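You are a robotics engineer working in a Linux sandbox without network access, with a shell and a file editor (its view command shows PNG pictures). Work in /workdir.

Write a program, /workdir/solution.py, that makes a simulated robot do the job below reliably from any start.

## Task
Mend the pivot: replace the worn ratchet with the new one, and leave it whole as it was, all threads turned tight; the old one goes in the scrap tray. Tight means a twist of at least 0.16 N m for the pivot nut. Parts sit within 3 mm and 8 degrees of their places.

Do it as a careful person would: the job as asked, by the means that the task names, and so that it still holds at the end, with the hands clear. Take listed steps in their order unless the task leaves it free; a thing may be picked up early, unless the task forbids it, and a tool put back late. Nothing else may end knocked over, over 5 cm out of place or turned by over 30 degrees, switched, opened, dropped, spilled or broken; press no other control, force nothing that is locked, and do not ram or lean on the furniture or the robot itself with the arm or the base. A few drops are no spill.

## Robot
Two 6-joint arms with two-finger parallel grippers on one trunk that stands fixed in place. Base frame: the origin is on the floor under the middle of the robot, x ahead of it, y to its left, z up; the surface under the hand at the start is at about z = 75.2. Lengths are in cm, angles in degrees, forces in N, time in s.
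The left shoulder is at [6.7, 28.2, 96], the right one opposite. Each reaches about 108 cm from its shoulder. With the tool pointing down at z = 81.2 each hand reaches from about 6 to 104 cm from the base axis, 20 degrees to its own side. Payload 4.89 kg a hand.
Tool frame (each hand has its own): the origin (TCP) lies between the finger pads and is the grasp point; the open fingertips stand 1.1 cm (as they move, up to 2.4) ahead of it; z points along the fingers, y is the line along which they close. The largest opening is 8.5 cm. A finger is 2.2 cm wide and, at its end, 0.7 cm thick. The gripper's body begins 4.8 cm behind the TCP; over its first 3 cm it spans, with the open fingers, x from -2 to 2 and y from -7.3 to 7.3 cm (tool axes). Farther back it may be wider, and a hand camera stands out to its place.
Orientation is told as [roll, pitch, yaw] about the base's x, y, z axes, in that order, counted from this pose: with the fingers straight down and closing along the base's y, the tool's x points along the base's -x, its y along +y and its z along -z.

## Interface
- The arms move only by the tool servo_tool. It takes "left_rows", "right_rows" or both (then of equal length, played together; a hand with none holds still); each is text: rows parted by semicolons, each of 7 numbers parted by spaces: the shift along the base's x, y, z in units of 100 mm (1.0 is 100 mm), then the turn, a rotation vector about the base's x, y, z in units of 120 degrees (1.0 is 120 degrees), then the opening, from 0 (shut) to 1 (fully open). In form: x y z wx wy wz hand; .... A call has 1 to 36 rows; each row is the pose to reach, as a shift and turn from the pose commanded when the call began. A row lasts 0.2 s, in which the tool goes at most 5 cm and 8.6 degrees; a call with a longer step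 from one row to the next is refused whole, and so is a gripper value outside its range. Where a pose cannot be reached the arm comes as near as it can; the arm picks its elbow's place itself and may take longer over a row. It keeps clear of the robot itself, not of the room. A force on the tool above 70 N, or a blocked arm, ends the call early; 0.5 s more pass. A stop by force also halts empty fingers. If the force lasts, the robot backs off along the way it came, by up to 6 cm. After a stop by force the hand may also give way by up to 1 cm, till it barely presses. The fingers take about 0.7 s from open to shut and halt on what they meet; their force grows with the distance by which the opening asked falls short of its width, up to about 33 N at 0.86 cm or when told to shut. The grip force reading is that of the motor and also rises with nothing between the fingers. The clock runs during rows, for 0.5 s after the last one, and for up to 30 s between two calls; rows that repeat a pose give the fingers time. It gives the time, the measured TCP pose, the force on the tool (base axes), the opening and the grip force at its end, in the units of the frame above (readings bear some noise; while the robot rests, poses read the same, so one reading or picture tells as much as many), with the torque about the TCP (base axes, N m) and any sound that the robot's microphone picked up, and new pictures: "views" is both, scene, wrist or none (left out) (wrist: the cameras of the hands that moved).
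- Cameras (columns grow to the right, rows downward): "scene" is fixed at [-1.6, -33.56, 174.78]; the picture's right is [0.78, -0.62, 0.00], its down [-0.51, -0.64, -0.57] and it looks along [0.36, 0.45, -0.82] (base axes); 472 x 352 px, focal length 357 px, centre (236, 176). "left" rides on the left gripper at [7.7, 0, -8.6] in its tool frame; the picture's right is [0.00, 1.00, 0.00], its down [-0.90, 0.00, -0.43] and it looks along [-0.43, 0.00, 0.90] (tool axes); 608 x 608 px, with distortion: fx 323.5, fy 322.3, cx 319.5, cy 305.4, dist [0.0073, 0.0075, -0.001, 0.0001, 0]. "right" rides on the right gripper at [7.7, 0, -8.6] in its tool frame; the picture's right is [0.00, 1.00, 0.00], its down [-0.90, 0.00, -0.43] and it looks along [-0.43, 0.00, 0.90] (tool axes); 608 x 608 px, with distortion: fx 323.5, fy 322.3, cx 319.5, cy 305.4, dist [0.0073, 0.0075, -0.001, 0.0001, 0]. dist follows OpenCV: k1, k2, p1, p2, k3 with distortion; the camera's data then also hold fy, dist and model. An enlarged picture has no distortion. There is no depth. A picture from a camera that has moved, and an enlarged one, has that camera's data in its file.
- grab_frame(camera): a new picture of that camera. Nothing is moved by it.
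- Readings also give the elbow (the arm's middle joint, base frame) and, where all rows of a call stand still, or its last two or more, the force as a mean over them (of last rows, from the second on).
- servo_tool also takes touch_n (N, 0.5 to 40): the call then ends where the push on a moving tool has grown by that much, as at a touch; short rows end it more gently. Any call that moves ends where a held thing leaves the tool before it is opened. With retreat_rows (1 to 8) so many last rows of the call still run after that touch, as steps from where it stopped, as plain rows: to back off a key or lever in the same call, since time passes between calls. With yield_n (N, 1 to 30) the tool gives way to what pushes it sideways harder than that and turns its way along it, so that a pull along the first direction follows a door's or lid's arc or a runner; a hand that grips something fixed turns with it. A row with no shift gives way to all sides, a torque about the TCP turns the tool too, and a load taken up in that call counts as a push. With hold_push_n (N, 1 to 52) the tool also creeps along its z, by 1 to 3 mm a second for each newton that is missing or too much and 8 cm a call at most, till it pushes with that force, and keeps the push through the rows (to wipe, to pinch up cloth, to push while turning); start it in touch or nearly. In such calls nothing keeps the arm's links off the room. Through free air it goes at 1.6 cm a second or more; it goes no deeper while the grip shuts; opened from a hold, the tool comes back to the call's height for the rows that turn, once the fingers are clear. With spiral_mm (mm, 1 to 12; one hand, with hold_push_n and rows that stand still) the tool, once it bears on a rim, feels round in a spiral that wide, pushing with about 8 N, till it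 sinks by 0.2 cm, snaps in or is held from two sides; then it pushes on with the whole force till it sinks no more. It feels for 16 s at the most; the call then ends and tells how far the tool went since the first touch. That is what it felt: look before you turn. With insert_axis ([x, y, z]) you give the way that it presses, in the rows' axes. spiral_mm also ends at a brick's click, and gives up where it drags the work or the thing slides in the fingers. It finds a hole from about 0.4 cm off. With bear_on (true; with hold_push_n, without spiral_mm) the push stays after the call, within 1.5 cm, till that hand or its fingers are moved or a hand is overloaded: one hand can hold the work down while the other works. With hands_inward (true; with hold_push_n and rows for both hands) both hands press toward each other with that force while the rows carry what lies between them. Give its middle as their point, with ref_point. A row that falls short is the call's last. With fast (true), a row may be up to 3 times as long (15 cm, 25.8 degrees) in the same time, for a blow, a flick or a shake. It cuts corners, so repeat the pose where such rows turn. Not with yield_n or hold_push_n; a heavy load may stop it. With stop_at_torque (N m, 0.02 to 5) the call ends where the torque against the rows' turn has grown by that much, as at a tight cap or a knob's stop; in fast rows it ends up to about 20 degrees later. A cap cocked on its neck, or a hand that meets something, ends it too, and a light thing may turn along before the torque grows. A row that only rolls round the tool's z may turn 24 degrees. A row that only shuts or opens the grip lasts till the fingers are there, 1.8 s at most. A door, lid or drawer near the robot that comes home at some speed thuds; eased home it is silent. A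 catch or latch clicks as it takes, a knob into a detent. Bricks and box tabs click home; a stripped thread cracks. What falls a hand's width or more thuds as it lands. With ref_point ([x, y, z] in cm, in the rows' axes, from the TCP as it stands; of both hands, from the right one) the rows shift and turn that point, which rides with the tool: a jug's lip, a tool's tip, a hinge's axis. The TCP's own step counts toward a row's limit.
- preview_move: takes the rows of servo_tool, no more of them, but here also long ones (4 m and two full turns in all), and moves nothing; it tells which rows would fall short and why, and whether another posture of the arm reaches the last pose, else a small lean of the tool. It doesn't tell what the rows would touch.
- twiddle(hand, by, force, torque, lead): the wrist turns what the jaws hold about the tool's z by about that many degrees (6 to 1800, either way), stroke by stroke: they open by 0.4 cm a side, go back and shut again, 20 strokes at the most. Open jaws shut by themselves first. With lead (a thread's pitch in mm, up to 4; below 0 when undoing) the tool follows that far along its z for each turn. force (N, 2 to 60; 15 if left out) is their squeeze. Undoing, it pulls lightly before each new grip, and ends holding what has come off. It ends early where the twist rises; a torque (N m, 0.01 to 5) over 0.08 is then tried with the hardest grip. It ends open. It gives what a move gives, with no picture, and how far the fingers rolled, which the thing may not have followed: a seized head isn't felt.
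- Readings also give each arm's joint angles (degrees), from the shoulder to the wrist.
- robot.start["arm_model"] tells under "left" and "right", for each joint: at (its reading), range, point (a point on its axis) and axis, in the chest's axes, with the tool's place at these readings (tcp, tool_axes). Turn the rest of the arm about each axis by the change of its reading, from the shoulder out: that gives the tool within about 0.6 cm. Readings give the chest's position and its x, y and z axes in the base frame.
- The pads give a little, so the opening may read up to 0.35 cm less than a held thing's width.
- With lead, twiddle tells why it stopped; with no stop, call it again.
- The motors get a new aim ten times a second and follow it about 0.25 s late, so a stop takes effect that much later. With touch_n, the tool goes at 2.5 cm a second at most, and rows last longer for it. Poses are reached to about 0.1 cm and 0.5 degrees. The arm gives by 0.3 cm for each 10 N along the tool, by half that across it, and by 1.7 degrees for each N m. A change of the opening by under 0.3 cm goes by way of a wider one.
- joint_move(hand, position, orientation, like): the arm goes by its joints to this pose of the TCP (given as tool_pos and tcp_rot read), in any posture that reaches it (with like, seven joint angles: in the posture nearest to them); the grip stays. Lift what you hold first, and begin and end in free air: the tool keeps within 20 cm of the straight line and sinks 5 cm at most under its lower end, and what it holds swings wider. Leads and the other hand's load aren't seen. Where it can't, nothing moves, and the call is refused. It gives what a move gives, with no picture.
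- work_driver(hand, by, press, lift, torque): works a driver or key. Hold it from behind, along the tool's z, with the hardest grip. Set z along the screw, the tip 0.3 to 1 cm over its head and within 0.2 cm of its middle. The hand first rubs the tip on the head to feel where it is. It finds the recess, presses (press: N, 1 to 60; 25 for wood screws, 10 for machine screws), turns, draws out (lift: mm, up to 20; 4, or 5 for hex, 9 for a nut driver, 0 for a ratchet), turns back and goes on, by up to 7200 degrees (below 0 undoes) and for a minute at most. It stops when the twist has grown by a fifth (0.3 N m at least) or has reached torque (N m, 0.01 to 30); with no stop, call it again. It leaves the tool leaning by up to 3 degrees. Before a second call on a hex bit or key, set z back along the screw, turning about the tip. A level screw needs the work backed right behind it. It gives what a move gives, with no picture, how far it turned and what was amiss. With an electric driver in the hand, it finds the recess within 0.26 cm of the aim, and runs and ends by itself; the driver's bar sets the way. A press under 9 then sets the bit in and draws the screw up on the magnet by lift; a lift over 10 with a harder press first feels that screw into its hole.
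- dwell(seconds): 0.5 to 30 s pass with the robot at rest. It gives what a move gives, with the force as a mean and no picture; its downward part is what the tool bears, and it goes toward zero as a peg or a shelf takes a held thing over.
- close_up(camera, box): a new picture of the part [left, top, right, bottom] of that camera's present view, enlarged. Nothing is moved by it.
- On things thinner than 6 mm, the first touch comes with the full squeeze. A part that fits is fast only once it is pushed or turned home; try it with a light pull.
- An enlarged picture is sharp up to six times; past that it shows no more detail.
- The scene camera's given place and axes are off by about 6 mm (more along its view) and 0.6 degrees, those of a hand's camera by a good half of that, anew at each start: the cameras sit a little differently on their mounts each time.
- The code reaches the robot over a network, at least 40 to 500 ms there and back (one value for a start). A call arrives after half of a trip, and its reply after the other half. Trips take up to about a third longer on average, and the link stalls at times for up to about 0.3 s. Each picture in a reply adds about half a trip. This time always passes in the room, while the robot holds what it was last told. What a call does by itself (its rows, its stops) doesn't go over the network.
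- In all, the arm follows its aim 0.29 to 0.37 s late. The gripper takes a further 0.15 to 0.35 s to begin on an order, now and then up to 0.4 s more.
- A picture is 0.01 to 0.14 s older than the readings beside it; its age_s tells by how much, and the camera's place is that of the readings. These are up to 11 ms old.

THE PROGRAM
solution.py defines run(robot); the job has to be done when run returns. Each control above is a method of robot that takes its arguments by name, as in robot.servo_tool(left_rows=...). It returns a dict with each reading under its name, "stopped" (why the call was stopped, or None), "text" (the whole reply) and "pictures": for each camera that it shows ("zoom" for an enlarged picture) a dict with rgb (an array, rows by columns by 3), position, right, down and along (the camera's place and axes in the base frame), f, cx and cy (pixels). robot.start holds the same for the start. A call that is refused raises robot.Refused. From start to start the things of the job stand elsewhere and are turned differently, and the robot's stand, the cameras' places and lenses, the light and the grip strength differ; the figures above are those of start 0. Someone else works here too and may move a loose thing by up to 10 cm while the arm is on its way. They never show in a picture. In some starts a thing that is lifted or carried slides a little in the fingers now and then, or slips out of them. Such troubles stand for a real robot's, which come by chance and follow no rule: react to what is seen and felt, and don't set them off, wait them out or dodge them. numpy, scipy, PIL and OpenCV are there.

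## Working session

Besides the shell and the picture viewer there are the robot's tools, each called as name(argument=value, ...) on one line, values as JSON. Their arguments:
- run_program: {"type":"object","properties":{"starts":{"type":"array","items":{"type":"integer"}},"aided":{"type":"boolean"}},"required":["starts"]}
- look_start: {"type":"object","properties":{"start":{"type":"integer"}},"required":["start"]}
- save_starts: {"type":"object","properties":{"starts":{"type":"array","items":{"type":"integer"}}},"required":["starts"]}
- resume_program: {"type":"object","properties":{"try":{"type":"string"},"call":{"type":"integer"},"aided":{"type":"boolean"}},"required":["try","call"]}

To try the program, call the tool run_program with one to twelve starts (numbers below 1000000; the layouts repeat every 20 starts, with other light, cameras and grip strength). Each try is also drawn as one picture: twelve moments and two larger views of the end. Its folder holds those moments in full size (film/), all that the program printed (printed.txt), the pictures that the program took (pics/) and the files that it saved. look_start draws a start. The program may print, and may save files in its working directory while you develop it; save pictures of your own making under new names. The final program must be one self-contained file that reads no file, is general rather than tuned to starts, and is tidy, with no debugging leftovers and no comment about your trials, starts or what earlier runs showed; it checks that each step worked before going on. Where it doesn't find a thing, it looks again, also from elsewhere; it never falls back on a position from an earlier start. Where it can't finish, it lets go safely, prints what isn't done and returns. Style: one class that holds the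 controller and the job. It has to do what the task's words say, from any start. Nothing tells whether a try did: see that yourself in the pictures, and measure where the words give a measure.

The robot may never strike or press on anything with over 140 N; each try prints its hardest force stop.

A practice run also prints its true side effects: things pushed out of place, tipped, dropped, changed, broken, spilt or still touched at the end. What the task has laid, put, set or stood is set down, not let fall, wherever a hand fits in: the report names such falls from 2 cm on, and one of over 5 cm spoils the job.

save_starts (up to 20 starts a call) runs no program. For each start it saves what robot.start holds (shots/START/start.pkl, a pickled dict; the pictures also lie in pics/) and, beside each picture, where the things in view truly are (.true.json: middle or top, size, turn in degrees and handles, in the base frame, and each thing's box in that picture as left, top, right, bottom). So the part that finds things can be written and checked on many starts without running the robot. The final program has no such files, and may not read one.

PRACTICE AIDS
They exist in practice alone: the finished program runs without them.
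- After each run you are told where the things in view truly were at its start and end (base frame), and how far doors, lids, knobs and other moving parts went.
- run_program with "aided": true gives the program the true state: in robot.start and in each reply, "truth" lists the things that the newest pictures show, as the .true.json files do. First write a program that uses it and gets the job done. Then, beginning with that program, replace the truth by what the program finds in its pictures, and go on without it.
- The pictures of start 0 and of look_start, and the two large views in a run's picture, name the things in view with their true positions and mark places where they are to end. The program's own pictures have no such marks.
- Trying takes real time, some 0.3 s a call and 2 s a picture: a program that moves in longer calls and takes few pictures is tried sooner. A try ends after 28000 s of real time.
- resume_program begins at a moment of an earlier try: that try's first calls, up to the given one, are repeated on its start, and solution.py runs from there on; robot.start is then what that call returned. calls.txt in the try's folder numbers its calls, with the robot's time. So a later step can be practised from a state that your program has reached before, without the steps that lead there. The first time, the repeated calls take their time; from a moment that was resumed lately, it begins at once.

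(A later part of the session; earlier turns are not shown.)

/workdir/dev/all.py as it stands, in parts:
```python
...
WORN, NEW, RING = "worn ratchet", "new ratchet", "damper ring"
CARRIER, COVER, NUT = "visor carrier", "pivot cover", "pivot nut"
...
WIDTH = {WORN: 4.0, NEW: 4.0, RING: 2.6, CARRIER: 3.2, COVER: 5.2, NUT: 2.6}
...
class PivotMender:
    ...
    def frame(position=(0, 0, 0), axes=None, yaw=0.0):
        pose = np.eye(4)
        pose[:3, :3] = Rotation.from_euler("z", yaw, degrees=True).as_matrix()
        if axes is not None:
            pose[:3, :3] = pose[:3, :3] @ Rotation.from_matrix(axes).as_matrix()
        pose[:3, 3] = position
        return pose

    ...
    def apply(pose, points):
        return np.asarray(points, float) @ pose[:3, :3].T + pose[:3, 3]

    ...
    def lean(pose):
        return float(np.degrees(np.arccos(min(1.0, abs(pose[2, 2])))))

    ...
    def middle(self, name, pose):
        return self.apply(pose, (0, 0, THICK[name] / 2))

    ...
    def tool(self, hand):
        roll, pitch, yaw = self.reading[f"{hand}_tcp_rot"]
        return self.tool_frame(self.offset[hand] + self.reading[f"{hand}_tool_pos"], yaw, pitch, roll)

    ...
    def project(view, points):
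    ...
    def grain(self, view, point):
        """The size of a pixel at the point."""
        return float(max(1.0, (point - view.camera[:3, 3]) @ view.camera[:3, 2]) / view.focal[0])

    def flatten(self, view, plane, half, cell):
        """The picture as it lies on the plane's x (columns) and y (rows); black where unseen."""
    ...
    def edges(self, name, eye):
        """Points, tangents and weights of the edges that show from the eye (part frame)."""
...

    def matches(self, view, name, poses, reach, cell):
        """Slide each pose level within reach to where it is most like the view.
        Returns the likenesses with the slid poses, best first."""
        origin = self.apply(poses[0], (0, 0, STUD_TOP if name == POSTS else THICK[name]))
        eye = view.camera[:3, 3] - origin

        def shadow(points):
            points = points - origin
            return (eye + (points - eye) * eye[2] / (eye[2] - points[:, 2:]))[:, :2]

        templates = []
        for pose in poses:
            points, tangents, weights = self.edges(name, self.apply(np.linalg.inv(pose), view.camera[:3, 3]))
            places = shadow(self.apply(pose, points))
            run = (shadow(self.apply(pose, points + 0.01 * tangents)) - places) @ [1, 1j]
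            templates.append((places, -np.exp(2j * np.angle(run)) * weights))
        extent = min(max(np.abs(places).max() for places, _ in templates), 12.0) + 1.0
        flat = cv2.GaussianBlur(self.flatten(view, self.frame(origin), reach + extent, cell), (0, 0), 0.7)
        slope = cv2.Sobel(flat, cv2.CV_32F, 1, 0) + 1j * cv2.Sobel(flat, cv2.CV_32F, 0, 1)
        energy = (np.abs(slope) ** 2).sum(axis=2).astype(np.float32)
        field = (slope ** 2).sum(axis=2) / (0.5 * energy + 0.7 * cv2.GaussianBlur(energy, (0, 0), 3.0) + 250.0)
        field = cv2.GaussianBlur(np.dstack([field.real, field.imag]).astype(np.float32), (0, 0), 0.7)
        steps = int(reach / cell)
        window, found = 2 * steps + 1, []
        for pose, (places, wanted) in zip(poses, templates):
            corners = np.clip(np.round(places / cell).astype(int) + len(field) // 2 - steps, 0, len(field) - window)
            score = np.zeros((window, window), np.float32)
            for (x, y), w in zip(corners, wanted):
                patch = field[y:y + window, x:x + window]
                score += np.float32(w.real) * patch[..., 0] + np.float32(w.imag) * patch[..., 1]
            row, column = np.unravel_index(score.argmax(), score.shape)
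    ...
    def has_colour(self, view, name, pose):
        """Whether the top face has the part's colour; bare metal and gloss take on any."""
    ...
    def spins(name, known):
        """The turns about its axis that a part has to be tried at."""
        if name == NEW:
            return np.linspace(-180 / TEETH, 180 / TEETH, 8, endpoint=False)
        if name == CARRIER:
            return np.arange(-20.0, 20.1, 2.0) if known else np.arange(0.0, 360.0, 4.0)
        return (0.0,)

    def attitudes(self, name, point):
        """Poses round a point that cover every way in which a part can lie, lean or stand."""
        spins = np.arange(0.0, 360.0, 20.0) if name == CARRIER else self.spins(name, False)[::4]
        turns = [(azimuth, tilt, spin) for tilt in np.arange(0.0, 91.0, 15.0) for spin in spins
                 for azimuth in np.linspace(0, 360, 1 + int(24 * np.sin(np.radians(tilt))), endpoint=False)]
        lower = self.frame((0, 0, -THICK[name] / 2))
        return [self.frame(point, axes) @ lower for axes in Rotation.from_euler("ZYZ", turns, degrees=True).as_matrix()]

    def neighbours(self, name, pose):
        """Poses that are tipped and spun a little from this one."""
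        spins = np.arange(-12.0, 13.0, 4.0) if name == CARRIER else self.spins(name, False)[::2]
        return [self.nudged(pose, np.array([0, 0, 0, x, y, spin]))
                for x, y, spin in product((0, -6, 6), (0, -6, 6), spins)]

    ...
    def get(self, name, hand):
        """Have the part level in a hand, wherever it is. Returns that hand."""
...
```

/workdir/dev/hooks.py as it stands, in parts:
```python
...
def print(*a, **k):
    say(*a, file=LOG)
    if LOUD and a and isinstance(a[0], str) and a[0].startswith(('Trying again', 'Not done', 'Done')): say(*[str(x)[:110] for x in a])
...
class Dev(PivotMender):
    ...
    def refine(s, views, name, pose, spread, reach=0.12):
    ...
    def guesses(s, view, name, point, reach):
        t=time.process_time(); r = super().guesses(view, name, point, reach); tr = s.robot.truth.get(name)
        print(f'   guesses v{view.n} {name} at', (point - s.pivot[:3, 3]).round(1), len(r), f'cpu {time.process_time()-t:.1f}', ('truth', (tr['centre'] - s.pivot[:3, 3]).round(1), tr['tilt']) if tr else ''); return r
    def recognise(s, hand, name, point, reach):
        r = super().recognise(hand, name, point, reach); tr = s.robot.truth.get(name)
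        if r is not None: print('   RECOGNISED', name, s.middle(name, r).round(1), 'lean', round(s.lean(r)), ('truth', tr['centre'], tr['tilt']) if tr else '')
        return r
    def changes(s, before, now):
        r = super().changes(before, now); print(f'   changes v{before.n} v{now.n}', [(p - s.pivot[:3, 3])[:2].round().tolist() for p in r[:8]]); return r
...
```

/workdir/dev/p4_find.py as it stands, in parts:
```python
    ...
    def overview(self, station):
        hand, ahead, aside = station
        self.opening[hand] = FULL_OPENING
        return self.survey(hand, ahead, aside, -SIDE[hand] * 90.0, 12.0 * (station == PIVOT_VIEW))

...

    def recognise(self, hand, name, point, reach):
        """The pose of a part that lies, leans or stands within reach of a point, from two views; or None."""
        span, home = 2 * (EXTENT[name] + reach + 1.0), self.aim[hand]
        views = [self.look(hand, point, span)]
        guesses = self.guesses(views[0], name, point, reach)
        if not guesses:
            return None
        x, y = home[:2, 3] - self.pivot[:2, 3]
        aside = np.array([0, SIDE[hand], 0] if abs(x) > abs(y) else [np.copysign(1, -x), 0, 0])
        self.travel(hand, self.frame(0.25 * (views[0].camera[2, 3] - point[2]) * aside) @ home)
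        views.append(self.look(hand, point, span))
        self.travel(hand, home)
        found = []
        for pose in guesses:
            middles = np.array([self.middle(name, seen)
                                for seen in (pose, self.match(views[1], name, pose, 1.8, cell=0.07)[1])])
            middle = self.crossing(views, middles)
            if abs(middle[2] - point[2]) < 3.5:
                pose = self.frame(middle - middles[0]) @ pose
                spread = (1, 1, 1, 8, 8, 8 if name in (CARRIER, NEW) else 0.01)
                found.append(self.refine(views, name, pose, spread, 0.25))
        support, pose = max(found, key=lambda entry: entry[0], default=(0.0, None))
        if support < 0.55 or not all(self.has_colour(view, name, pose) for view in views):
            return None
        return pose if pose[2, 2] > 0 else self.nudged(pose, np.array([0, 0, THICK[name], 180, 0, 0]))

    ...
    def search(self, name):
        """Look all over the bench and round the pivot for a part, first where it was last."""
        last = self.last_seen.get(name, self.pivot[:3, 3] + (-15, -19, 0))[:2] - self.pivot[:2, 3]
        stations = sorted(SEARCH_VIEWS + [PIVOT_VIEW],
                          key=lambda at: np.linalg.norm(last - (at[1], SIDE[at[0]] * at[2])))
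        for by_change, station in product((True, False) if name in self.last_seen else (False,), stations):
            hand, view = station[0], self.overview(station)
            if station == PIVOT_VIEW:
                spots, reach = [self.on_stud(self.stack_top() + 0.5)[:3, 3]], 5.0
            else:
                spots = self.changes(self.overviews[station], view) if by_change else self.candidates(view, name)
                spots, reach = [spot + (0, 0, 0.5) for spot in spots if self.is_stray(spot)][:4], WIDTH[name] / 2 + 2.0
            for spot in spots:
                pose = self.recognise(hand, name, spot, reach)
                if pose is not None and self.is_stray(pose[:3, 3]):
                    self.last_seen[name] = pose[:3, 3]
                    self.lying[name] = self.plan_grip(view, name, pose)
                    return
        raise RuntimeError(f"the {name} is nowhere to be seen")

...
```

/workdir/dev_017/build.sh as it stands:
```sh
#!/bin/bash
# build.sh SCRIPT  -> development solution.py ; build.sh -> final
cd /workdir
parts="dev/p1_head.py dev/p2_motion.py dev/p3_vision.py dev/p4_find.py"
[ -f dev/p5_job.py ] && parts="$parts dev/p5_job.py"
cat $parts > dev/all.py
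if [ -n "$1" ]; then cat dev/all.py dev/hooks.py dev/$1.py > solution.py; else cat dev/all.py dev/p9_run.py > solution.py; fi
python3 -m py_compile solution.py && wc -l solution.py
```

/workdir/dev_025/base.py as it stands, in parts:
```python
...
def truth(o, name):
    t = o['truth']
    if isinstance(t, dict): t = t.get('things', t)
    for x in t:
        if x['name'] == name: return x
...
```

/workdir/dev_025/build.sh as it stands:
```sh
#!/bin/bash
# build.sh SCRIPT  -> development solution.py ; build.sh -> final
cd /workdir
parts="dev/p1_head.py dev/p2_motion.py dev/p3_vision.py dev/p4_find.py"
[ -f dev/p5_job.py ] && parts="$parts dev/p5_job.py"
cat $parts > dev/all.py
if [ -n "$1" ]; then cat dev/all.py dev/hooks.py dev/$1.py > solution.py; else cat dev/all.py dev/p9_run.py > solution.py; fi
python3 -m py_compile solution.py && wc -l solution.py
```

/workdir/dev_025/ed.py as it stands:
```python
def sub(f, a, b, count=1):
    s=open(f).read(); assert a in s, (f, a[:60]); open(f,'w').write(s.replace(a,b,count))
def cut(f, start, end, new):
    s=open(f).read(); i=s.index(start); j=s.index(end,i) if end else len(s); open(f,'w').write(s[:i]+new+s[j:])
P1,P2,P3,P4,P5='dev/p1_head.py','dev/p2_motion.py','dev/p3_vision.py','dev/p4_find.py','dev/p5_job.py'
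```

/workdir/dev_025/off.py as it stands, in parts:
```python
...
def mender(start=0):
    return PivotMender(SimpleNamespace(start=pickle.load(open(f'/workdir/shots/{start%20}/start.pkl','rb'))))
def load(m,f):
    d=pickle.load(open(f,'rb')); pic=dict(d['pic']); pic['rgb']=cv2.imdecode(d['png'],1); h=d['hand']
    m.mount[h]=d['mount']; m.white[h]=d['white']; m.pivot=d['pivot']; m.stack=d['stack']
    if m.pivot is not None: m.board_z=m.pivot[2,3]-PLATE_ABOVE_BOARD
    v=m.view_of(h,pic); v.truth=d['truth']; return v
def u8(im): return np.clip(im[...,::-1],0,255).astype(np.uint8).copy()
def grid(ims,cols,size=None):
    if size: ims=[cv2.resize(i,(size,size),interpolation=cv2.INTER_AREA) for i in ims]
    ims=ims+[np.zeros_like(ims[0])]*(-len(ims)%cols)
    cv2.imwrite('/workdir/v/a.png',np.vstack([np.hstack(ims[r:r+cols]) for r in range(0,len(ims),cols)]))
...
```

```bash
cd /workdir; cat dev/p5_job.py dev/p9_run.py
```

```text
    # ------------------------------------------------------------------ taking and laying

    def over_stud(self, point, ahead):
        """The tool pose along the stud that has the point so far ahead of the TCP."""
        turn = self.frame(yaw=self.stud_yaw() - self.heading(self.pivot))[:3, :3]
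        return self.frame(point, self.pivot[:3, :3] @ turn @ POINTING_DOWN) @ self.frame((0, 0, -ahead))

    def come_down(self, hand, breadth, tool, slack=0.25):
        """Bring the open fingers down round a part. Returns whether they came within slack of the pose."""
        self.opening[hand] = min(breadth + 1.1, FULL_OPENING)
        if not self.move(hand, tool @ self.frame((0, 0, -1.6)), pace=0.8, touch_n=8.0):
            self.move(hand, tool, pace=0.2, touch_n=4.0)
        return self.apply(np.linalg.inv(self.tool(hand)), tool[:3, 3])[2] < slack

    def draw_off(self, hand, length):
        """Draw the held part straight up, feeling for a snag that lasts."""
        name, goal = self.held[hand], self.aim[hand] @ self.frame((0, 0, -length))
        if all(self.slide(hand, goal[:3, 3] - self.aim[hand][:3, 3], 0.3, touch_n=8.0) for _ in range(2)):
            self.release(hand)
            raise RuntimeError(f"the {name} sticks")
        if not self.holds(hand):
            raise RuntimeError(f"the {name} slipped from the fingers")

    def take_off(self, hand, name):
        """Lift the top part off the stud."""
        if name == NUT:
            self.unscrew(hand)
        else:
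            pose = self.find_on_stud(hand, name, SEAT[name])
            pose[2, 3] += SEAT[name] - self.height_of(pose)
            tool = self.over_stud(pose[:3, 3], self.tip(WIDTH[name]) + TIP_CLEARANCE)
            if not self.come_down(hand, WIDTH[name], tool):
                raise RuntimeError(f"a finger met something beside the {name}")
            self.grip(hand, name, pose)
        self.stack.remove(name)
        self.draw_off(hand, STUD_TOP + 1.0 - self.held_height(hand))

    def held_height(self, hand):
        return self.height_of(self.tool(hand) @ self.hold[hand])

    def pick_up(self, name):
        """Take a part from where it lies on the bench. Returns the hand that holds it."""
        plan = self.lying.pop(name)
        hand = plan.hand
        self.last_seen[name] = plan.pose[:3, 3]
        self.failed_grips.append(plan)
        breadth = self.between_fingers(name, plan.pose, plan.yaw)[1]
        self.opening[hand] = min(breadth + 2.0, FULL_OPENING)

        def tool_for(pose):
            return self.grip_pose(*self.between_fingers(name, pose, plan.yaw), plan.yaw, plan.slant)

        def sight_from(back, guess, reach, earlier=()):
            self.travel(hand, tool_for(guess) @ self.frame((0, 0, -back)))
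            return self.sight(hand, name, guess, reach, 0.4, 2.0, earlier=earlier, least=0.4)

        pose, view = sight_from(RUN_IN, plan.pose, 2.0)
        if pose is not None:
            self.opening[hand] = breadth + 1.1
            closer = sight_from(4.0, pose, 0.8, [view])[0]
            pose = sight_from(RUN_IN, pose, 2.0)[0] if closer is None else closer
        if pose is None:
            raise RuntimeError(f"the {name} is not where it was")
        middle, breadth = self.between_fingers(name, pose, plan.yaw)
        if not self.come_down(hand, breadth, tool_for(pose), max(0.25, self.middle(name, pose)[2] - middle[2] - 0.2)):
            raise RuntimeError(f"a finger met something beside the {name}")
        self.grip(hand, name, pose)
        self.draw_off(hand, 1.8)
        self.failed_grips.pop()
        return hand

    def lay(self, hand, name, place, yaw):
        """Set the held part down at a place, by touch. Returns the pose in which it lies."""
        tool = self.laying(hand, name, place + [0, 0, 4.0], yaw)
        if self.lean(tool) > ASKEW:
            self.travel(hand, self.tool_frame(tool[:3, 3] + [0, 0, CARRY_HEIGHT - 4.0], yaw))
        self.travel(hand, tool)
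        legs = (2.8, 0.5), (3.0, 0.15), (4.0, 0.15)
        if not any(self.rise(hand, -depth, pace, touch_n=3.0) for depth, pace in legs):
            raise RuntimeError(f"nothing bears the {name}")
        pose = self.tool(hand) @ self.hold[hand]
        lowest = self.body(name, pose)[:, 2].min()
        if lowest > place[2] + 2.0:
            self.bench.pop(hand, None)
            raise RuntimeError(f"something lies where the {name} should go")
        self.release(hand)
        self.slide(hand, -4.0 * tool[:3, 2], 1.0)
        guess = self.frame((*pose[:2, 3], np.clip(lowest, place[2] - 1.0, place[2])), yaw=self.heading(pose))
        pose = self.sight(hand, name, guess, 2.0, 0.3, 3.0, known=False, least=0.4)[0]
        if pose is None:
            raise RuntimeError(f"the {name} does not lie where it was set down")
        return pose

    def holder(self, name):
        return next((hand for hand in SIDE if self.held[hand] == name), None)

    def get(self, name, hand):
        """Have the part level in a hand, wherever it is. Returns that hand."""
        self.locate(name)
        if name in self.stack:
            self.take_off(hand, name)
        hand = self.holder(name) or self.pick_up(name)
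        if self.askew(hand):
            self.park(hand, name)
            hand = self.pick_up(name)
        return hand

    def locate(self, name):
        """Find a part whose place is not known. One that lies on the helmet, or not flat, is laid on the bench."""
        if name in self.stack or name in self.lying or self.holder(name):
            return
        near = name in self.last_seen and np.linalg.norm(self.last_seen[name] - self.pivot[:3, 3]) < 20.0
        next_up = abs(self.stack_top() - SEAT[name]) < 0.1
        height = self.nut_height if name == NUT else SEAT[name]
        if near and next_up and self.on_top(self.worker, name, height) is not None:
            self.stack.append(name)
            return
        self.search(name)
        if self.lean(self.lying[name].pose) > ASKEW or self.on_helmet(self.lying[name].pose):
            self.park(self.pick_up(name), name)

    def park(self, hand, name):
        place, yaw = self.plan_parking(hand, name)
        pose = self.lay(hand, name, place, yaw)
        if name == CARRIER:
            yaw = self.facing(self.heading(pose))
        self.lying[name] = SimpleNamespace(pose=pose, hand=hand, yaw=yaw, slant=0.0)

    # ------------------------------------------------------------------ the thread

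    def roll(self, hand, degrees, pace=22.5):
        """Set the fingers, then turn about the stud."""
        count = int(np.ceil(max(abs(degrees) / pace, 1)))
        self.send(hand, np.linspace(np.zeros(6), np.append(np.zeros(3), self.pivot[:3, 2] * degrees), count + 1))

    def turn_nut(self, hand, degrees, press, limit, pace=22.5):
        """Turn the nut (above 0 undoes) and follow its thread, bearing on it with press newtons
        to steady the helmet. Returns whether a torque of limit ended the turn."""
        turns = np.linspace(0, degrees, int(np.ceil(abs(degrees) / pace)) + 1)
        turns = np.append(turns, degrees)
        lifts = turns / 360 * THREAD_PITCH
        lifts[:-1] -= press / ARM_STIFFNESS
        before, axis = self.wound(hand), self.pivot[:3, 2]
        stopped = self.send(hand, np.hstack([np.outer(lifts, axis), np.outer(turns, axis)]), stop_at_torque=limit)
        self.nut_height = max(SEAT[NUT], self.nut_height + (self.wound(hand) - before) / 360 * THREAD_PITCH)
        return stopped

    def steadying(self, hand):
        """The press that the grip on the nut can pass on without sliding."""
        return min(12.0, 0.4 * self.reading[f"{hand}_grip_force"])

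    def reach_nut(self, hand):
        """Bring the open fingers down round the nut on the stud."""
        pose = self.find_on_stud(hand, NUT, self.nut_height)
        if abs(self.height_of(pose) - self.nut_height) > 0.25:
            self.nut_height = max(self.height_of(pose), SEAT[NUT])
        tool = self.over_stud(self.on_stud(self.nut_height)[:3, 3], self.tip(NUT_FLATS) + NUT_CLEARANCE)
        if not self.come_down(hand, WIDTH[NUT], tool):
            raise RuntimeError("a finger met something beside the nut")

    def take_flats(self, hand, way):
        """Wind the open fingers back for a stroke (way 1 undoes, -1 tightens) and shut them
        across two flats of the nut. Returns the turn that the wrist has room for."""
        turn = -way * NUT_FACE * np.floor((way * self.wound(hand) + WRIST_RANGE) / NUT_FACE)
        goal = self.on_stud(self.nut_height + self.tip(NUT_FLATS) + NUT_CLEARANCE)[:3, 3]
        for _ in range(3):
            self.opening[hand] = WIDTH[NUT] + 1.0
            self.roll(hand, turn)
            if np.linalg.norm(goal - self.aim[hand][:3, 3]) > 0.06:
                self.slide(hand, goal - self.aim[hand][:3, 3], 0.3)
            self.set_fingers(hand, 0.0)
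            if not self.spans(hand, NUT):
                raise RuntimeError("the fingers did not close on the nut")
            if self.reading[f"{hand}_opening"] < NUT_FLATS + 0.15:
                break
            turn = way * NUT_FACE / 2
        return way * WRIST_RANGE - self.wound(hand)

    def nut_is_loose(self, hand):
        """Pull lightly on the nut: one that is off its thread follows."""
        return not self.slide(hand, 0.5 * self.pivot[:3, 2], 0.07, touch_n=3.0)

    def unscrew(self, hand):
        self.reach_nut(hand)
        for _ in range(STROKES):
            turn = self.take_flats(hand, 1)
            last_turns = self.nut_height + turn / 360 * THREAD_PITCH > STUD_SHOULDER - 0.16
            press, limit = (3.0, 0.2) if last_turns else (self.steadying(hand), 0.4)
            if (self.turn_nut(hand, turn, press, limit) or last_turns) and self.nut_is_loose(hand):
                ahead = self.tip(NUT_FLATS) + NUT_CLEARANCE
                self.grip(hand, NUT, self.tool(hand) @ self.frame((0, 0, ahead), POINTING_DOWN))
                return
        raise RuntimeError("the nut does not come off")

    def start_thread(self, hand):
        """Turn the held nut on the tip of the stud, and check that the thread holds it."""
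        self.nut_height = self.held_height(hand)
        before = self.wound(hand)
        if self.turn_nut(hand, -WRIST_RANGE - before, 5.0, 0.2, pace=12.0):
            self.turn_nut(hand, before - self.wound(hand), 0.0, 0.3, pace=12.0)
        if self.nut_is_loose(hand):
            self.rise(hand, 1.0)
            raise RuntimeError("the nut does not take the thread")

    def twist(self, hand):
        """The mean tightening torque that the hand keeps on the nut."""
        torques = [self.reading[f"{hand}_wrist_torque"]]
        torques += [self.call("dwell", seconds=0.5)[f"{hand}_wrist_torque"] for _ in range(2)]
        return float(np.mean(torques, axis=0) @ self.pivot[:3, 2])

    def tighten(self, hand):
        """Run the nut down, slowly near its seat, then turn it on in small steps until it is tight."""
        self.reach_nut(hand)
        for _ in range(STROKES):
            turn = self.take_flats(hand, -1)
            near_seat = self.nut_height + turn / 360 * THREAD_PITCH < SEAT[NUT] + 0.1
            if self.turn_nut(hand, turn, self.steadying(hand), 0.12, pace=9.5 if near_seat else 22.5):
                break
        for _ in range(4):
            turn = self.take_flats(hand, -1)
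            depth = self.steadying(hand) / ARM_STIFFNESS
            self.slide(hand, -depth * self.pivot[:3, 2], 0.2)
            for _ in range(min(int(-turn / 9), 12)):
                self.roll(hand, -9.0, pace=3.0)
                twist = self.twist(hand)
                if twist > NUT_TORQUE:
                    break
            self.slide(hand, depth * self.pivot[:3, 2], 0.2)
            self.set_fingers(hand, WIDTH[NUT] + 1.0)
            if twist > NUT_TORQUE:
                self.rise(hand, 3.0)
                return
        raise RuntimeError("the nut does not come tight")

    # ------------------------------------------------------------------ fitting

    def fit(self, hand, name):
        """Thread the held part on the stud and lower it until it bears."""
        seat = STUD_SHOULDER - 0.2 if name == NUT else SEAT[name]
        for attempt in range(3):
            if self.sighted_by != hand:
                self.sight_posts(hand)
            self.sighted_by = None
            self.travel(hand, self.threading(hand, name, STUD_TOP + 1.2))
            hold = self.in_hand(hand, name)
            if self.askew(hand):
                raise RuntimeError(f"the {name} has turned in the fingers")
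            if name == NUT or attempt:
                hold = self.feel_underside(hand, name)
            self.move(hand, self.threading(hand, name, STUD_TOP + 0.5), pace=0.3)
            axis = self.pivot[:3, 2]
            proud = max(0.0, self.tip(WIDTH[name]) - hold[2, 3]) if name in (NEW, RING) else 0.0
            for turn, touch in ((0, 3.0), (0, 5.0), (2.5, 4.0), (-5, 4.0), (7.5, 4.0), (-10, 4.0)):
                if turn:
                    self.slide(hand, 0.2 * axis, 0.2)
                    self.roll(hand, turn)
                self.slide(hand, (seat - 0.4 - self.held_height(hand)) * axis, 0.12, touch_n=touch)
                height = self.held_height(hand)
                if height < seat + proud + 0.25:
                    return
                if height > STUD_SHOULDER and touch > 3.0:
                    break
            self.draw_off(hand, STUD_TOP + 1.2 - height)
        raise RuntimeError(f"the {name} does not go on the stud")

    def feel_underside(self, hand, name):
        """Touch the tip of the stud with the held part, beside its bore. That tells how far along
        the camera's line of sight it sits. Returns its pose in the tool frame."""
        axis, hold = self.pivot[:3, 2], self.hold[hand]
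        self.move(hand, self.threading(hand, name, STUD_TOP + 0.5) @ self.frame((0, 0.8, 0)), pace=0.4)
        if not self.slide(hand, -1.2 * axis, 0.1, touch_n=2.0):
            self.slide(hand, 1.2 * axis, 0.4)
            raise RuntimeError(f"the {name} does not touch the stud")
        top = self.apply(hold, (0, 0, THICK[name]))
        if name == NUT:
            hold = self.frame(top, POINTING_DOWN) @ self.frame((0, 0, -THICK[NUT]))
        sightline = top - self.mount[hand][:3, 3]
        self.hold[hand] = self.frame(sightline / sightline[2] * (self.held_height(hand) - STUD_TOP)) @ hold
        self.slide(hand, 0.5 * axis, 0.25)
        return self.hold[hand]

    def threading(self, hand, name, height):
        """The tool pose that has the held part in line with the stud, at that height."""
        tool, hold = self.over_stud(self.pivot[:3, 3], 0.0), self.hold[hand]
        if name == CARRIER:
            turn = self.wrap(self.heading(self.pivot) - self.heading(tool @ hold))
            tool = self.stepped(tool, np.append(np.zeros(3), turn * self.pivot[:3, 2]))
        tool[:3, 3] += self.on_stud(height)[:3, 3] - (tool @ hold)[:3, 3]
        return tool

    # ------------------------------------------------------------------ the job

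    def set_aside(self, name):
        self.locate(name)
        if name in self.stack:
            self.survey_bench(self.worker)
            self.take_off(self.worker, name)
        if self.holder(name):
            self.park(self.holder(name), name)

    def scrap(self, name):
        self.locate(name)
        tray = self.find_tray(self.holder(name) or self.scrapper)
        hand = self.get(name, self.scrapper)
        pose = self.lay(hand, name, tray[:3, 3], self.wrap(self.heading(tray) + 90.0, 180.0))
        inside = self.apply(np.linalg.inv(self.find_tray(hand)), pose[:3, 3])[:2]
        if (np.abs(inside) > np.divide(TRAY_SIZE, 2) - WIDTH[name] / 2).any():
            raise RuntimeError(f"the {name} does not lie in the tray")
        self.lying[name] = SimpleNamespace(pose=pose)

    def put_on(self, name):
        """Put a part on the stud. One that is still held from a failed try is gripped afresh."""
        if self.holder(name):
            self.park(self.holder(name), name)
        self.locate(name)
        if name in self.stack:
            return
        self.opening[self.lying[name].hand] = FULL_OPENING
        self.sight_posts(self.lying[name].hand)
        hand = self.get(name, self.worker)
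        self.fit(hand, name)
        if name == NUT:
            self.start_thread(hand)
        self.release(hand)
        self.stack.append(name)
        height = self.nut_height if name == NUT else SEAT[name]
        self.slide(hand, (STUD_TOP + 1.0 - height) * self.pivot[:3, 2], 1.0)
        if name != NUT:
            self.find_on_stud(hand, name, height)

    def secure(self):
        """Put the nut on and turn it tight; then feel whether the stack is as low as it was."""
        self.put_on(NUT)
        self.tighten(self.worker)
        top = self.on_stud(SEAT[NUT] + THICK[NUT])[:3, 3]
        excess = self.feel(self.worker, top, self.stud_yaw(), 1.2) - top[2]
        if excess > 0.25:
            self.nut_height = SEAT[NUT] + excess
            self.take_off(self.worker, NUT)
            raise RuntimeError("the nut binds above its seat")

    def back_off(self):
        """After a mishap: note what has left the fingers, and lift the hands clear."""
        for hand in SIDE:
            if not self.holds(hand):
                self.held[hand] = None
                if self.opening[hand] == 0.0:
                    self.set_fingers(hand, self.reading[f"{hand}_opening"] + 1.0)
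            self.withdraw(hand)

    def persist(self, step, *arguments):
        """Do a step, starting it afresh after each mishap."""
        for attempt in range(TRIES):
            try:
                if attempt:
                    self.back_off()
                return step(*arguments)
            except RuntimeError as mishap:
                if attempt == TRIES - 1:
                    raise
                print(f"Trying again: {mishap}.")

    def prepare(self):
        self.find_pivot("right")
        for hand in ("left", "right"):
            self.calibrate(hand)
        self.note_bench()

    def steps(self):
        return ([("find the pivot", self.prepare), ("find the new ratchet", self.locate, NEW)]
                + [(f"take off the {name}", self.set_aside, name) for name in (NUT, COVER, CARRIER, RING)]
                + [("put the worn ratchet in the scrap tray", self.scrap, WORN)]
                + [(f"put on the {name}", self.put_on, name) for name in (NEW, RING, CARRIER, COVER)]
                + [("put on the nut and turn it tight", self.secure)])

    def clear_hands(self):
        """Set down whatever is still held, and bring both hands away from the work."""
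        self.back_off()
        for hand in SIDE:
            if self.held[hand]:
                self.park(hand, self.held[hand])
        for hand in SIDE:
            self.rest(hand)

    def mend(self):
        steps = self.steps()
        try:
            while steps:
                self.persist(*steps[0][1:])
                steps.pop(0)
            print("Done: the new ratchet is in, the nut is tight, and the worn ratchet is in the tray.")
        except (RuntimeError, ValueError, cv2.error) as mishap:
            print(f"Not done ({mishap}): " + "; ".join(step[0] for step in steps) + ".")
        try:
            self.persist(self.clear_hands)
        except (RuntimeError, ValueError, cv2.error) as mishap:
            print(f"Not done ({mishap}): bring the hands clear.")


def run(robot):
    PivotMender(robot).mend()
```

```bash
cd /workdir; cat dev/hooks.py dev/s2.py dev/s8.py dev/off.py dev/t20.py dev/t21.py dev/drops.py dev/lg.sh dev/ed.py
```

```text
# ======================= development hooks (not part of the final program) =======================
import pickle, time, traceback
np.set_printoptions(precision=3, suppress=True, linewidth=200)
WATCH = False; LOUD = False
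class Budget(BaseException): pass
say = print
LOG = open('log.txt', 'w', buffering=1)
def print(*a, **k):
    say(*a, file=LOG)
    if LOUD and a and isinstance(a[0], str) and a[0].startswith(('Trying again', 'Not done', 'Done')): say(*[str(x)[:110] for x in a])
class Spy:
    def __init__(s, robot, budget):
        s.r = robot; s.start = dict(robot.start); s.Refused = robot.Refused; s.n = 0; s.budget = budget; s.truth = {}; s.clock = 0; s.m = None; s.t0 = time.time()
        if 'left' not in s.start.get('pictures', {}) or 'scene' not in s.start['pictures']:
            s0 = pickle.load(open('/workdir/shots/0/start.pkl', 'rb')); s.start['pictures'] = s0['pictures']; s.start.setdefault('arm_model', s0['arm_model'])
            if 'left_tool_pos' not in s.start: s.start.update({k: v for k, v in robot.dwell(seconds=0.5).items() if k != 'pictures'})
    def __getattr__(s, name):
        def f(**k):
            s.n += 1
            if s.n > s.budget: raise Budget()
            o = getattr(s.r, name)(**k)
            s.clock = o.get('clock', s.clock)
            t = o.get('truth')
            if t:
                if isinstance(t, dict): t = t.get('things', t)
                s.truth = {x['name']: x for x in t}
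            if name not in ('grab_frame', 'close_up'):
                h = k.get('hand') or ('left' if 'left_rows' in k else 'right')
                extra = {a: b for a, b in k.items() if not a.endswith('_rows') and a != 'hand'}
                print(f"#{s.n} t={s.clock:.0f} {name[:5]} {h[0]}", o[h+'_tool_pos'], o[h+'_tcp_rot'], 'F', o[h+'_ft_force'], 'T', o[h+'_wrist_torque'], 'o', o[h+'_opening'], 'g', o[h+'_grip_force'], extra or '', ('STOP ' + (o['stopped'][:30] + ' touch' if ASKED_STOPS[0] in o['stopped'] else o['stopped'])) if o['stopped'] else '',
                      {a: b for a, b in o.items() if not a.startswith(('left', 'right', 'chest', 'stop')) and a not in ('clock', 'text', 'pictures', 'truth')} or '')
            else: s.last_picture = list(o['pictures'].values())[0]
            return o
        return f
def fmt(p): return f"{p[:3,3]} hd {PivotMender.heading(p):.1f} tilt {np.degrees(p[:2,2]).round(1)}"
class Dev(PivotMender):
    def look(s, hand, point=None, span=None):
        v = super().look(hand, point, span); v.n = s.robot.n
        pic = dict(s.robot.last_picture); ok, jpg = cv2.imencode('.png', pic.pop('rgb'))
        pickle.dump(dict(pic=pic, png=jpg, hand=hand, mount=s.mount[hand], pivot=s.pivot, stack=list(s.stack), white=s.white[hand], truth=s.robot.truth), open(f'v{v.n:03d}.pkl', 'wb'))
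        return v
    def match(s, view, name, pose, reach, spins=(0.0,), cell=0.04):
        r = super().match(view, name, pose, reach, spins, cell); s.last_match = r[0]
        return r
    def refine(s, views, name, pose, spread, reach=0.12):
        r = super().refine(views, name, pose, spread, reach); v = views[-1]
        t = s.robot.truth.get(name)
        inhand = s.held[v.hand] == name
        print(f"   see v{[w.n for w in views]} {name}: match {getattr(s,'last_match',0):.2f} support {r[0]:.2f}", fmt(r[1]), ('in tool ' + fmt(np.linalg.inv(v.tool @ s.frame((0,0,0), POINTING_DOWN)) @ r[1])) if inhand else '', ('truth', t['centre'], t['yaw'], t['tilt']) if t else '')
        im = np.clip(v.image[..., ::-1], 0, 255).astype(np.uint8).copy()
        p = s.edges(name, s.apply(np.linalg.inv(r[1]), v.camera[:3, 3]))[0]
        for u in s.project(v, s.apply(r[1], p)): cv2.circle(im, (int(u[0]*8), int(u[1]*8)), 8, (255, 0, 255), -1, cv2.LINE_AA, 3)
        cv2.putText(im, f"{name} {r[0]:.2f}", (5, 55), 0, .8, (0, 255, 255), 2)
        cv2.imwrite(f"o{v.n:03d}.jpg", im)
        return r
    def guesses(s, view, name, point, reach):
        t=time.process_time(); r = super().guesses(view, name, point, reach); tr = s.robot.truth.get(name)
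        print(f'   guesses v{view.n} {name} at', (point - s.pivot[:3, 3]).round(1), len(r), f'cpu {time.process_time()-t:.1f}', ('truth', (tr['centre'] - s.pivot[:3, 3]).round(1), tr['tilt']) if tr else ''); return r
    def recognise(s, hand, name, point, reach):
        r = super().recognise(hand, name, point, reach); tr = s.robot.truth.get(name)
        if r is not None: print('   RECOGNISED', name, s.middle(name, r).round(1), 'lean', round(s.lean(r)), ('truth', tr['centre'], tr['tilt']) if tr else '')
        return r
    def changes(s, before, now):
        r = super().changes(before, now); print(f'   changes v{before.n} v{now.n}', [(p - s.pivot[:3, 3])[:2].round().tolist() for p in r[:8]]); return r
    def save(s):
        pickle.dump({k: v for k, v in vars(s).items() if k not in ('robot', 'reading', 'bench', 'overviews') and not callable(v)}, open(f'state{s.robot.n:03d}.pkl', 'wb'))
        print(f'== state{s.robot.n:03d} real {time.time()-s.robot.t0:.0f}s stack', s.stack, 'held', s.held, 'pivot', fmt(s.pivot) if s.pivot is not None else None)
    def calibrate(s, hand):
        super().calibrate(hand)
        d = np.linalg.inv(s.frame(CAMERA_PLACE, CAMERA_AXES)) @ s.mount[hand]
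        print('mount', hand, d[:3, 3], Rotation.from_matrix(d[:3, :3]).as_rotvec(degrees=True), 'offset', s.offset[hand], 'top', s.apply(s.pivot, (0, 0, 3.8))); s.save()
    def turn_nut(s, *a, **k):
        r = super().turn_nut(*a, **k)
        if WATCH: tell(s)
        return r
    def twist(s, hand):
        r = super().twist(hand); print('   twist', round(r, 3), 'height', round(s.nut_height, 3)); return r
    def feel(s, hand, point, yaw, doubt):
        r = super().feel(hand, point, yaw, doubt); print('   felt', round(r - point[2], 3)); return r
    def fit(s, hand, name):
        super().fit(hand, name); print('   fitted', name, 'seat', SEAT[name], s.apply(np.linalg.inv(s.pivot), (s.tool(hand) @ s.hold[hand])[:3, 3]))
    def plan_grip(s, view, name, pose):
        r = super().plan_grip(view, name, pose); print('   plan', name, pose[:3, 3] - s.pivot[:3, 3], r.hand, r.yaw, r.slant); return r
    def plan_parking(s, hand, name):
        r = super().plan_parking(hand, name); print('   parking', name, r[0] - s.pivot[:3, 3], r[1]); return r
    def restore(s, f):
        d = pickle.load(open('/workdir/runs/' + f, 'rb')); d.pop('last_match', None); d.pop('near_stud', None); d.pop('aim', None); vars(s).update(d); s.aim = {h: s.tool(h) for h in SIDE}
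def tell(m, hand='right', names=('green helmet', 'pivot nut')):
    m.robot.grab_frame(camera='scene')
    print('   TRUTH', [(n, m.robot.truth[n]['centre'], m.robot.truth[n]['yaw'], m.robot.truth[n]['tilt']) for n in names if n in m.robot.truth])
def whole(m, first=0, last=99):
    for i, (text, step, *args) in enumerate(m.steps()):
        if first <= i <= last:
            print(f'===== step {i}: {text}')
            m.persist(step, *args); m.save()
    for h in SIDE: m.rest(h)
def run(robot):
    spy = Spy(robot, BUDGET); m = Dev(spy)
    try: script(m)
    except Budget: say('BUDGET EXHAUSTED')
    except Exception as e: traceback.print_exc(file=LOG); say('EXC', repr(e))
    say('real', time.time() - spy.t0, 'clock', spy.clock, 'calls', spy.n)
BUDGET = 900
TRIES = 6
WATCH = False
def script(m):
    whole(m)
    tell(m, names=('green helmet', 'pivot nut', 'pivot cover', 'visor carrier', 'damper ring', 'new ratchet', 'worn ratchet'))
BUDGET = 1300
TRIES = 10
WATCH = False
ALL = ('pivot nut', 'pivot cover', 'visor carrier', 'damper ring', 'new ratchet', 'worn ratchet')
def script(m):
    rng = np.random.default_rng(int(abs(m.reading['right_tool_pos'][0] * 1000 + m.lens['right']['rgb'].sum())) + SEED)
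    carry, follow, st = m.carry, m.follow, dict(on=False, last=-9, n=0)
    def carry2(hand, goal):
        st['n'] += 1
        far = np.linalg.norm(goal[:2, 3] - m.tool(hand)[:2, 3]) > 15
        st['on'] = far and st['n'] - st['last'] > 1 and rng.random() < P_DROP
        try: carry(hand, goal)
        finally: st['on'] = False
    def follow2(hand, poses, **k):
        if not st['on']: return follow(hand, poses, **k)
        st['on'] = False; st['last'] = st['n']; name = m.held[hand]
        cutat = int(rng.integers(0, len(poses) - 1)); poses = poses[:cutat + 3][:20]; cutat = min(cutat, len(poses) - 1)
        rows = [np.append(m.step_between(m.aim[hand], p) / [10, 10, 10, 120, 120, 120], 0.0 if i < cutat else min(1, (m.reading[hand + '_opening'] + 2.5) / 8.5)) for i, p in enumerate(poses)]
        m.call('servo_tool', **{hand + '_rows': ';'.join(' '.join(f'{v:.5f}' for v in r) for r in rows)})
        m.aim[hand] = m.tool(hand); m.last_seen[name] = m.tool(hand)[:3, 3]; m.held[hand] = None
        m.opening[hand] = m.reading[hand + '_opening']
        print('DROP', name, 'from', (poses[min(cutat + 1, len(poses) - 1)][:3, 3] - m.pivot[:3, 3]).round(0))
        raise RuntimeError(f'let go of the {name} on purpose')
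    m.carry, m.follow = carry2, follow2
    try: whole(m)
    finally: tell(m, names=ALL)
P_DROP, SEED = 0.45, 0
import sys, pickle, time, glob, os
exec(open('/workdir/dev/all.py').read())
np.set_printoptions(precision=3,suppress=True,linewidth=170)
def mender(start=0):
    return PivotMender(SimpleNamespace(start=pickle.load(open(f'/workdir/shots/{start%20}/start.pkl','rb'))))
def load(m,f):
    d=pickle.load(open(f,'rb')); pic=dict(d['pic']); pic['rgb']=cv2.imdecode(d['png'],1); h=d['hand']
    m.mount[h]=d['mount']; m.white[h]=d['white']; m.pivot=d['pivot']; m.stack=d['stack']
    if m.pivot is not None: m.board_z=m.pivot[2,3]-PLATE_ABOVE_BOARD
    v=m.view_of(h,pic); v.truth=d['truth']; return v
def u8(im): return np.clip(im[...,::-1],0,255).astype(np.uint8).copy()
def grid(ims,cols,size=None):
    if size: ims=[cv2.resize(i,(size,size),interpolation=cv2.INTER_AREA) for i in ims]
    ims=ims+[np.zeros_like(ims[0])]*(-len(ims)%cols)
    cv2.imwrite('/workdir/v/a.png',np.vstack([np.hstack(ims[r:r+cols]) for r in range(0,len(ims),cols)]))
def fmt(p): return f"{p[:3,3]} hd {PivotMender.heading(p):.1f} tilt {np.degrees(p[:2,2]).round(1)}"
exec(open('/workdir/dev/off.py').read())
m=mender(0); ims=[]
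for run,name in (('025_start0',NEW),('025_start5',COVER),('025_start6',NUT),('025_start3',NEW),('025_start4',RING),('025_start8',CARRIER)):
    fs=sorted(glob.glob(f'/workdir/runs/{run}/v*.pkl')); ref=None; last=None
    for f in fs:
        d=pickle.load(open(f,'rb'))
        if d['hand']!='right' or d['pivot'] is None or d['pic']['f']>400: continue
        v=load(m,f); rel=v.tool[:3,3]-m.pivot[:3,3]
        if np.hypot(rel[0]+15,rel[1]+19)<1.5:
            if ref is None: ref=v
            else: last=v
    if last is None: print(run,'none'); continue
    t=time.time(); sp=m.changes(ref,last); tr=last.truth.get(name)
    print(run,[(p-m.pivot[:3,3])[:2].round().tolist() for p in sp], 'truth',tr and ((tr['centre']-m.pivot[:3,3]).round(1),tr['tilt']),round(time.time()-t,1))
    im=u8(last.image)
    for i,p in enumerate(sp):
        u=m.project(last,p).astype(int); cv2.circle(im,tuple(int(x) for x in u),18,(255,0,255),1); cv2.putText(im,str(i),(int(u[0])+18,int(u[1])),0,.6,(0,255,255),2)
    ims.append(im)
grid(ims,3)
exec(open('/workdir/dev/off.py').read())
m=mender(0); ims=[]
for run,name in (('025_start0',NEW),('025_start5',COVER),('025_start6',NUT),('025_start3',NEW),('025_start7',CARRIER),('025_start8',CARRIER),('025_start1',WORN),('025_start9',NUT),('025_start11',RING),('027_start23',NUT)):
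    fs=sorted(glob.glob(f'/workdir/runs/{run}/v*.pkl')); best=None
    for f in fs[-70:]:
        d=pickle.load(open(f,'rb')); tr=d['truth'].get(name)
        if not tr or d['pivot'] is None or not (5<tr['tilt']<175): continue
        v=load(m,f); c=np.array(tr['centre']); u=m.project(v,c); g=m.grain(v,c)
        if (u>3/g).all() and (u<np.array([608,608 if d['pic']['f']>400 else 380])-3/g).all() and (best is None or g<=best[0]*1.1): best=(g,f,c,tr['tilt'])
    if best is None: print(run,'none'); continue
    g,f,c,tilt=best; v=load(m,f); t=time.time(); gs=m.guesses(v,name,c+(1,1,0),WIDTH[name]/2+2)
    rs=sorted([m.refine([v],name,p,(1,1,.3,8,8,8 if name in (NEW,CARRIER) else .01),0.25) for p in gs],key=lambda e:-e[0])
    print(run,name,f[-8:],'grain',round(g,3),'truth',c,tilt,'t',round(time.time()-t,1),[(round(s,2),(m.middle(name,p)-c).round(1).tolist(),round(m.lean(p))) for s,p in rs[:3]])
    u=m.project(v,c); k=400/(9/g); A=np.array([[k,0,200-k*u[0]],[0,k,200-k*u[1]]]); im=cv2.warpAffine(u8(v.image),A,(400,400))
    for s,p in rs[:1]:
        for q in m.project(v,m.apply(p,m.edges(name,m.apply(np.linalg.inv(p),v.camera[:3,3]))[0])): cv2.circle(im,tuple(int(x) for x in A@[*q,1]),1,(255,0,255),-1)
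    cv2.putText(im,run[4:]+' '+name,(5,20),0,.6,(0,255,255),2); ims.append(im)
grid(ims,5)
import sys, re, glob, pickle, numpy as np
run = sys.argv[1]
for d in sorted(glob.glob(f'/workdir/runs/{run}_start*'), key=lambda s: int(s.split('start')[-1])):
    L = open(d + '/log.txt').read().split('\n'); P = None; print(d.split('/')[-1])
    views = sorted(glob.glob(d + '/v*.pkl')); n = 0; out = ''; last = None; cnt = 0
    for i, l in enumerate(L):
        m = re.match(r'#(\d+)', l)
        if m: n = int(m[1])
        m = re.search(r'pivot \[ *([-\d.]+) +([-\d.]+) +([-\d.]+) *\]', l)
        if m and l.startswith('=='): P = np.array([float(x) for x in m.groups()])
        if l.startswith('DROP'):
            name = l[5:l.index(' from')]; where = None
            for f in [f for f in views if int(re.findall(r'v(\d+)', f)[-1]) > n][:14]:
                t = pickle.load(open(f, 'rb'))['truth'].get(name)
                if t: where = ((np.array(t['centre']) - [P[0], P[1], 75.0]).round(1).tolist(), 'tilt', t['tilt']); break
            out += f'\n  #{n} {l[5:]} -> {where} '; last = None
        elif l.startswith(('Trying again', 'RuntimeError')) and 'on purpose' not in l:
            t = re.sub(r'(Trying again: |RuntimeError: |the |right |stopped in row \d+ )', '', l)[:34]
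            if t != last: out += ('\n  ! ' if l.startswith('Run') else ' | ') + t
            else: out += '+'
            last = t
    print(out[1:] if out.startswith('\n') else out)
#!/bin/bash
# lg.sh RUN  -> compact log
sed -E -e "s/T \[[^,]*, [^,]*, ([^]]*)\]/Tz \1/" -e "s/servo //" -e "s/stopped in row ([0-9]+) \((right|left) hand\):? ?/r\1 /" -e "s/; the commanded pose is now the measured one//" -e "s/[{}',]//g" -e "s/ +/ /g" /workdir/runs/$1/log.txt | cut -c1-${2:-190}
def sub(f, a, b, count=1):
    s=open(f).read(); assert a in s, (f, a[:60]); open(f,'w').write(s.replace(a,b,count))
def cut(f, start, end, new):
    s=open(f).read(); i=s.index(start); j=s.index(end,i) if end else len(s); open(f,'w').write(s[:i]+new+s[j:])
P1,P2,P3,P4,P5='dev/p1_head.py','dev/p2_motion.py','dev/p3_vision.py','dev/p4_find.py','dev/p5_job.py'
```

```bash
cd /workdir; cat > dev/ed31.py <<'EOF'
exec(open('dev/ed.py').read())
sub(P3, '''    def matches(self, view, name, poses, reach, cell):
        """Slide each pose level within reach to where it is most like the view.
        Returns the likenesses with the slid poses, best first."""
''', '''    def edge_field(self, view, origin, half, cell):
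        """The edges on the level of a point, as vectors at twice their angle."""
        flat = cv2.GaussianBlur(self.flatten(view, self.frame(origin), half, cell), (0, 0), 0.7)
        slope = cv2.Sobel(flat, cv2.CV_32F, 1, 0) + 1j * cv2.Sobel(flat, cv2.CV_32F, 0, 1)
        energy = (np.abs(slope) ** 2).sum(axis=2).astype(np.float32)
        field = (slope ** 2).sum(axis=2) / (0.5 * energy + 0.7 * cv2.GaussianBlur(energy, (0, 0), 3.0) + 250.0)
        return cv2.GaussianBlur(np.dstack([field.real, field.imag]).astype(np.float32), (0, 0), 0.7)

    def matches(self, view, name, poses, reach, cell, before=None):
        """Slide each pose level within reach to where it is most like the view, leaving out the edges
        that a view from before shows too. Returns the likenesses with the slid poses, best first."""
''')
cut(P3, '''        flat = cv2.GaussianBlur(self.flatten(view, self.frame(origin), reach + extent, cell), (0, 0), 0.7)
''', '''        steps = int(reach / cell)''', '''        field = self.edge_field(view, origin, reach + extent, cell)
        if before is not None:
            shared = (field * self.edge_field(before, origin, reach + extent, cell)).sum(axis=2)
            field *= 1.0 - np.clip(1.5 * shared / ((field ** 2).sum(axis=2) + 1e-3), 0.0, 1.0)[..., None]
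''')
sub(P3, "spins = np.arange(0.0, 360.0, 20.0) if name == CARRIER else self.spins(name, False)[::4]", "spins = np.arange(0.0, 360.0, 20.0) if name == CARRIER else (0.0,)")
cut(P4, "    def guesses(", "    def recognise(", '''    def guesses(self, view, name, point, reach, before):
        """The few poses within reach of a point, in any attitude, that are most like the view."""
        toothless = WORN if name == NEW else name
        rough = self.matches(view, toothless, self.attitudes(name, point), reach, 0.16, before)
        distinct = []
        for likeness, pose in rough[:200]:
            steps = [self.apply(pose, (1, 0, 0)) - self.apply(other, (1, 0, 0)) for other in distinct]
            if likeness > 0.65 * rough[0][0] and len(distinct) < 8 and self.has_colour(view, name, pose) and all(
                    np.linalg.norm(step) > 0.9 or abs(pose[:3, 2] @ other[:3, 2]) < 0.93
                    for step, other in zip(steps, distinct)):
                distinct.append(pose)
        closer = [self.matches(view, name, self.neighbours(name, pose), 0.5, 0.07, before)[0] for pose in distinct]
        return [pose for likeness, pose in sorted(closer, key=lambda entry: -entry[0])[:5] if likeness > 0.25]

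''')
sub(P4, "def recognise(self, hand, name, point, reach):", "def recognise(self, hand, name, point, reach, before):")
sub(P4, "self.guesses(views[0], name, point, reach)", "self.guesses(views[0], name, point, reach, before)")
sub(P4, "            hand, view = station[0], self.overview(station)\n", "            hand, view, before = station[0], self.overview(station), self.overviews.get(station) if by_change else None\n")
sub(P4, "self.changes(self.overviews[station], view)", "self.changes(before, view)")
sub(P4, "self.recognise(hand, name, spot, reach)", "self.recognise(hand, name, spot, reach, before)")
H='dev/hooks.py'
sub(H, "def guesses(s, view, name, point, reach):", "def guesses(s, view, name, point, reach, before):")
sub(H, "super().guesses(view, name, point, reach)", "super().guesses(view, name, point, reach, before)")
sub(H, "print(f'   guesses v{view.n} {name} at'", "print(f'   guesses v{view.n} ref {before and before.n} {name} at'")
sub(H, "def recognise(s, hand, name, point, reach):", "def recognise(s, hand, name, point, reach, before):")
sub(H, "super().recognise(hand, name, point, reach)", "super().recognise(hand, name, point, reach, before)")
EOF
python3 dev/ed31.py && dev/build.sh s2
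cat > dev/t22.py <<'EOF'
exec(open('/workdir/dev/off.py').read())
m=mender(0); ims=[]
for run,name in (('025_start0',NEW),('025_start5',COVER),('025_start6',NUT),('025_start3',NEW),('025_start4',RING),('025_start8',CARRIER),('025_start7',CARRIER),('025_start1',WORN)):
    fs=sorted(glob.glob(f'/workdir/runs/{run}/v*.pkl')); ref=None; last=None
    for f in fs:
        d=pickle.load(open(f,'rb'))
        if d['hand']!='right' or d['pivot'] is None or d['pic']['f']>400: continue
        v=load(m,f); rel=v.tool[:3,3]-m.pivot[:3,3]
        if np.hypot(rel[0]+15,rel[1]+19)<1.5:
            if ref is None: ref=v
            else: last=v
    if last is None or not last.truth.get(name): print(run,'none'); continue
    v=last; tr=v.truth[name]; c=np.array(tr['centre']); g=m.grain(v,c)
    t=time.time(); gs=m.guesses(v,name,c+(1,1,0),WIDTH[name]/2+2,ref)
    rs=sorted([m.refine([v],name,p,(1,1,.3,8,8,8 if name in (NEW,CARRIER) else .01),0.25) for p in gs],key=lambda e:-e[0])
    print(run,name,'grain',round(g,3),'truth',c,tr['tilt'],'t',round(time.time()-t,1),[(round(s,2),(m.middle(name,p)-c).round(1).tolist(),round(m.lean(p))) for s,p in rs[:3]])
    u=m.project(v,c); k=400/(9/g); A=np.array([[k,0,200-k*u[0]],[0,k,200-k*u[1]]]); im=cv2.warpAffine(u8(v.image),A,(400,400))
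    for s,p in rs[:1]:
        for q in m.project(v,m.apply(p,m.edges(name,m.apply(np.linalg.inv(p),v.camera[:3,3]))[0])): cv2.circle(im,tuple(int(x) for x in A@[*q,1]),1,(255,0,255),-1)
    cv2.putText(im,run[4:]+' '+name,(5,20),0,.6,(0,255,255),2); ims.append(im)
grid(ims,4)
EOF
python3 dev/t22.py
```

```text
1655 solution.py
025_start0 new ratchet grain 0.133 truth [ 28.  -14.2  77.7] 90 t 1.2 [(0.89, [-0.1, 0.2, -0.6], 84), (0.61, [0.1, -0.3, 0.4], 81), (0.5, [0.5, -0.9, -0.1], 69)]
025_start5 pivot cover grain 0.123 truth [ 47.3 -23.9  78. ] 66 t 1.4 [(0.49, [0.1, 0.2, -0.3], 68), (0.45, [0.8, 1.4, 0.3], 83)]
025_start6 pivot nut grain 0.135 truth [ 51.8 -27.6  77. ] 90 t 1.1 [(0.66, [0.5, -0.9, 0.1], 69), (0.65, [0.1, 0.0, 0.2], 79), (0.61, [-0.2, -0.1, 0.1], 18)]
025_start3 new ratchet grain 0.138 truth [ 17.9 -16.2  76.2] 92 t 1.1 [(0.82, [1.2, 0.5, -0.3], 77), (0.72, [0.1, 0.2, -0.9], 88), (0.65, [0.1, 0.3, -0.9], 61)]
025_start4 none
025_start8 visor carrier grain 0.103 truth [ 42.8 -34.7  77.8] 50 t 14.2 [(0.69, [0.3, -1.0, 0.2], 48), (0.62, [0.2, -0.7, -0.0], 21), (0.6, [0.3, -0.6, -0.0], 23)]
025_start7 visor carrier grain 0.097 truth [ 38.3 -48.9  76.3] 90 t 13.6 []
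025_start1 worn ratchet grain 0.17 truth [37.7 11.5 77.6] 123 t 0.7 []
```

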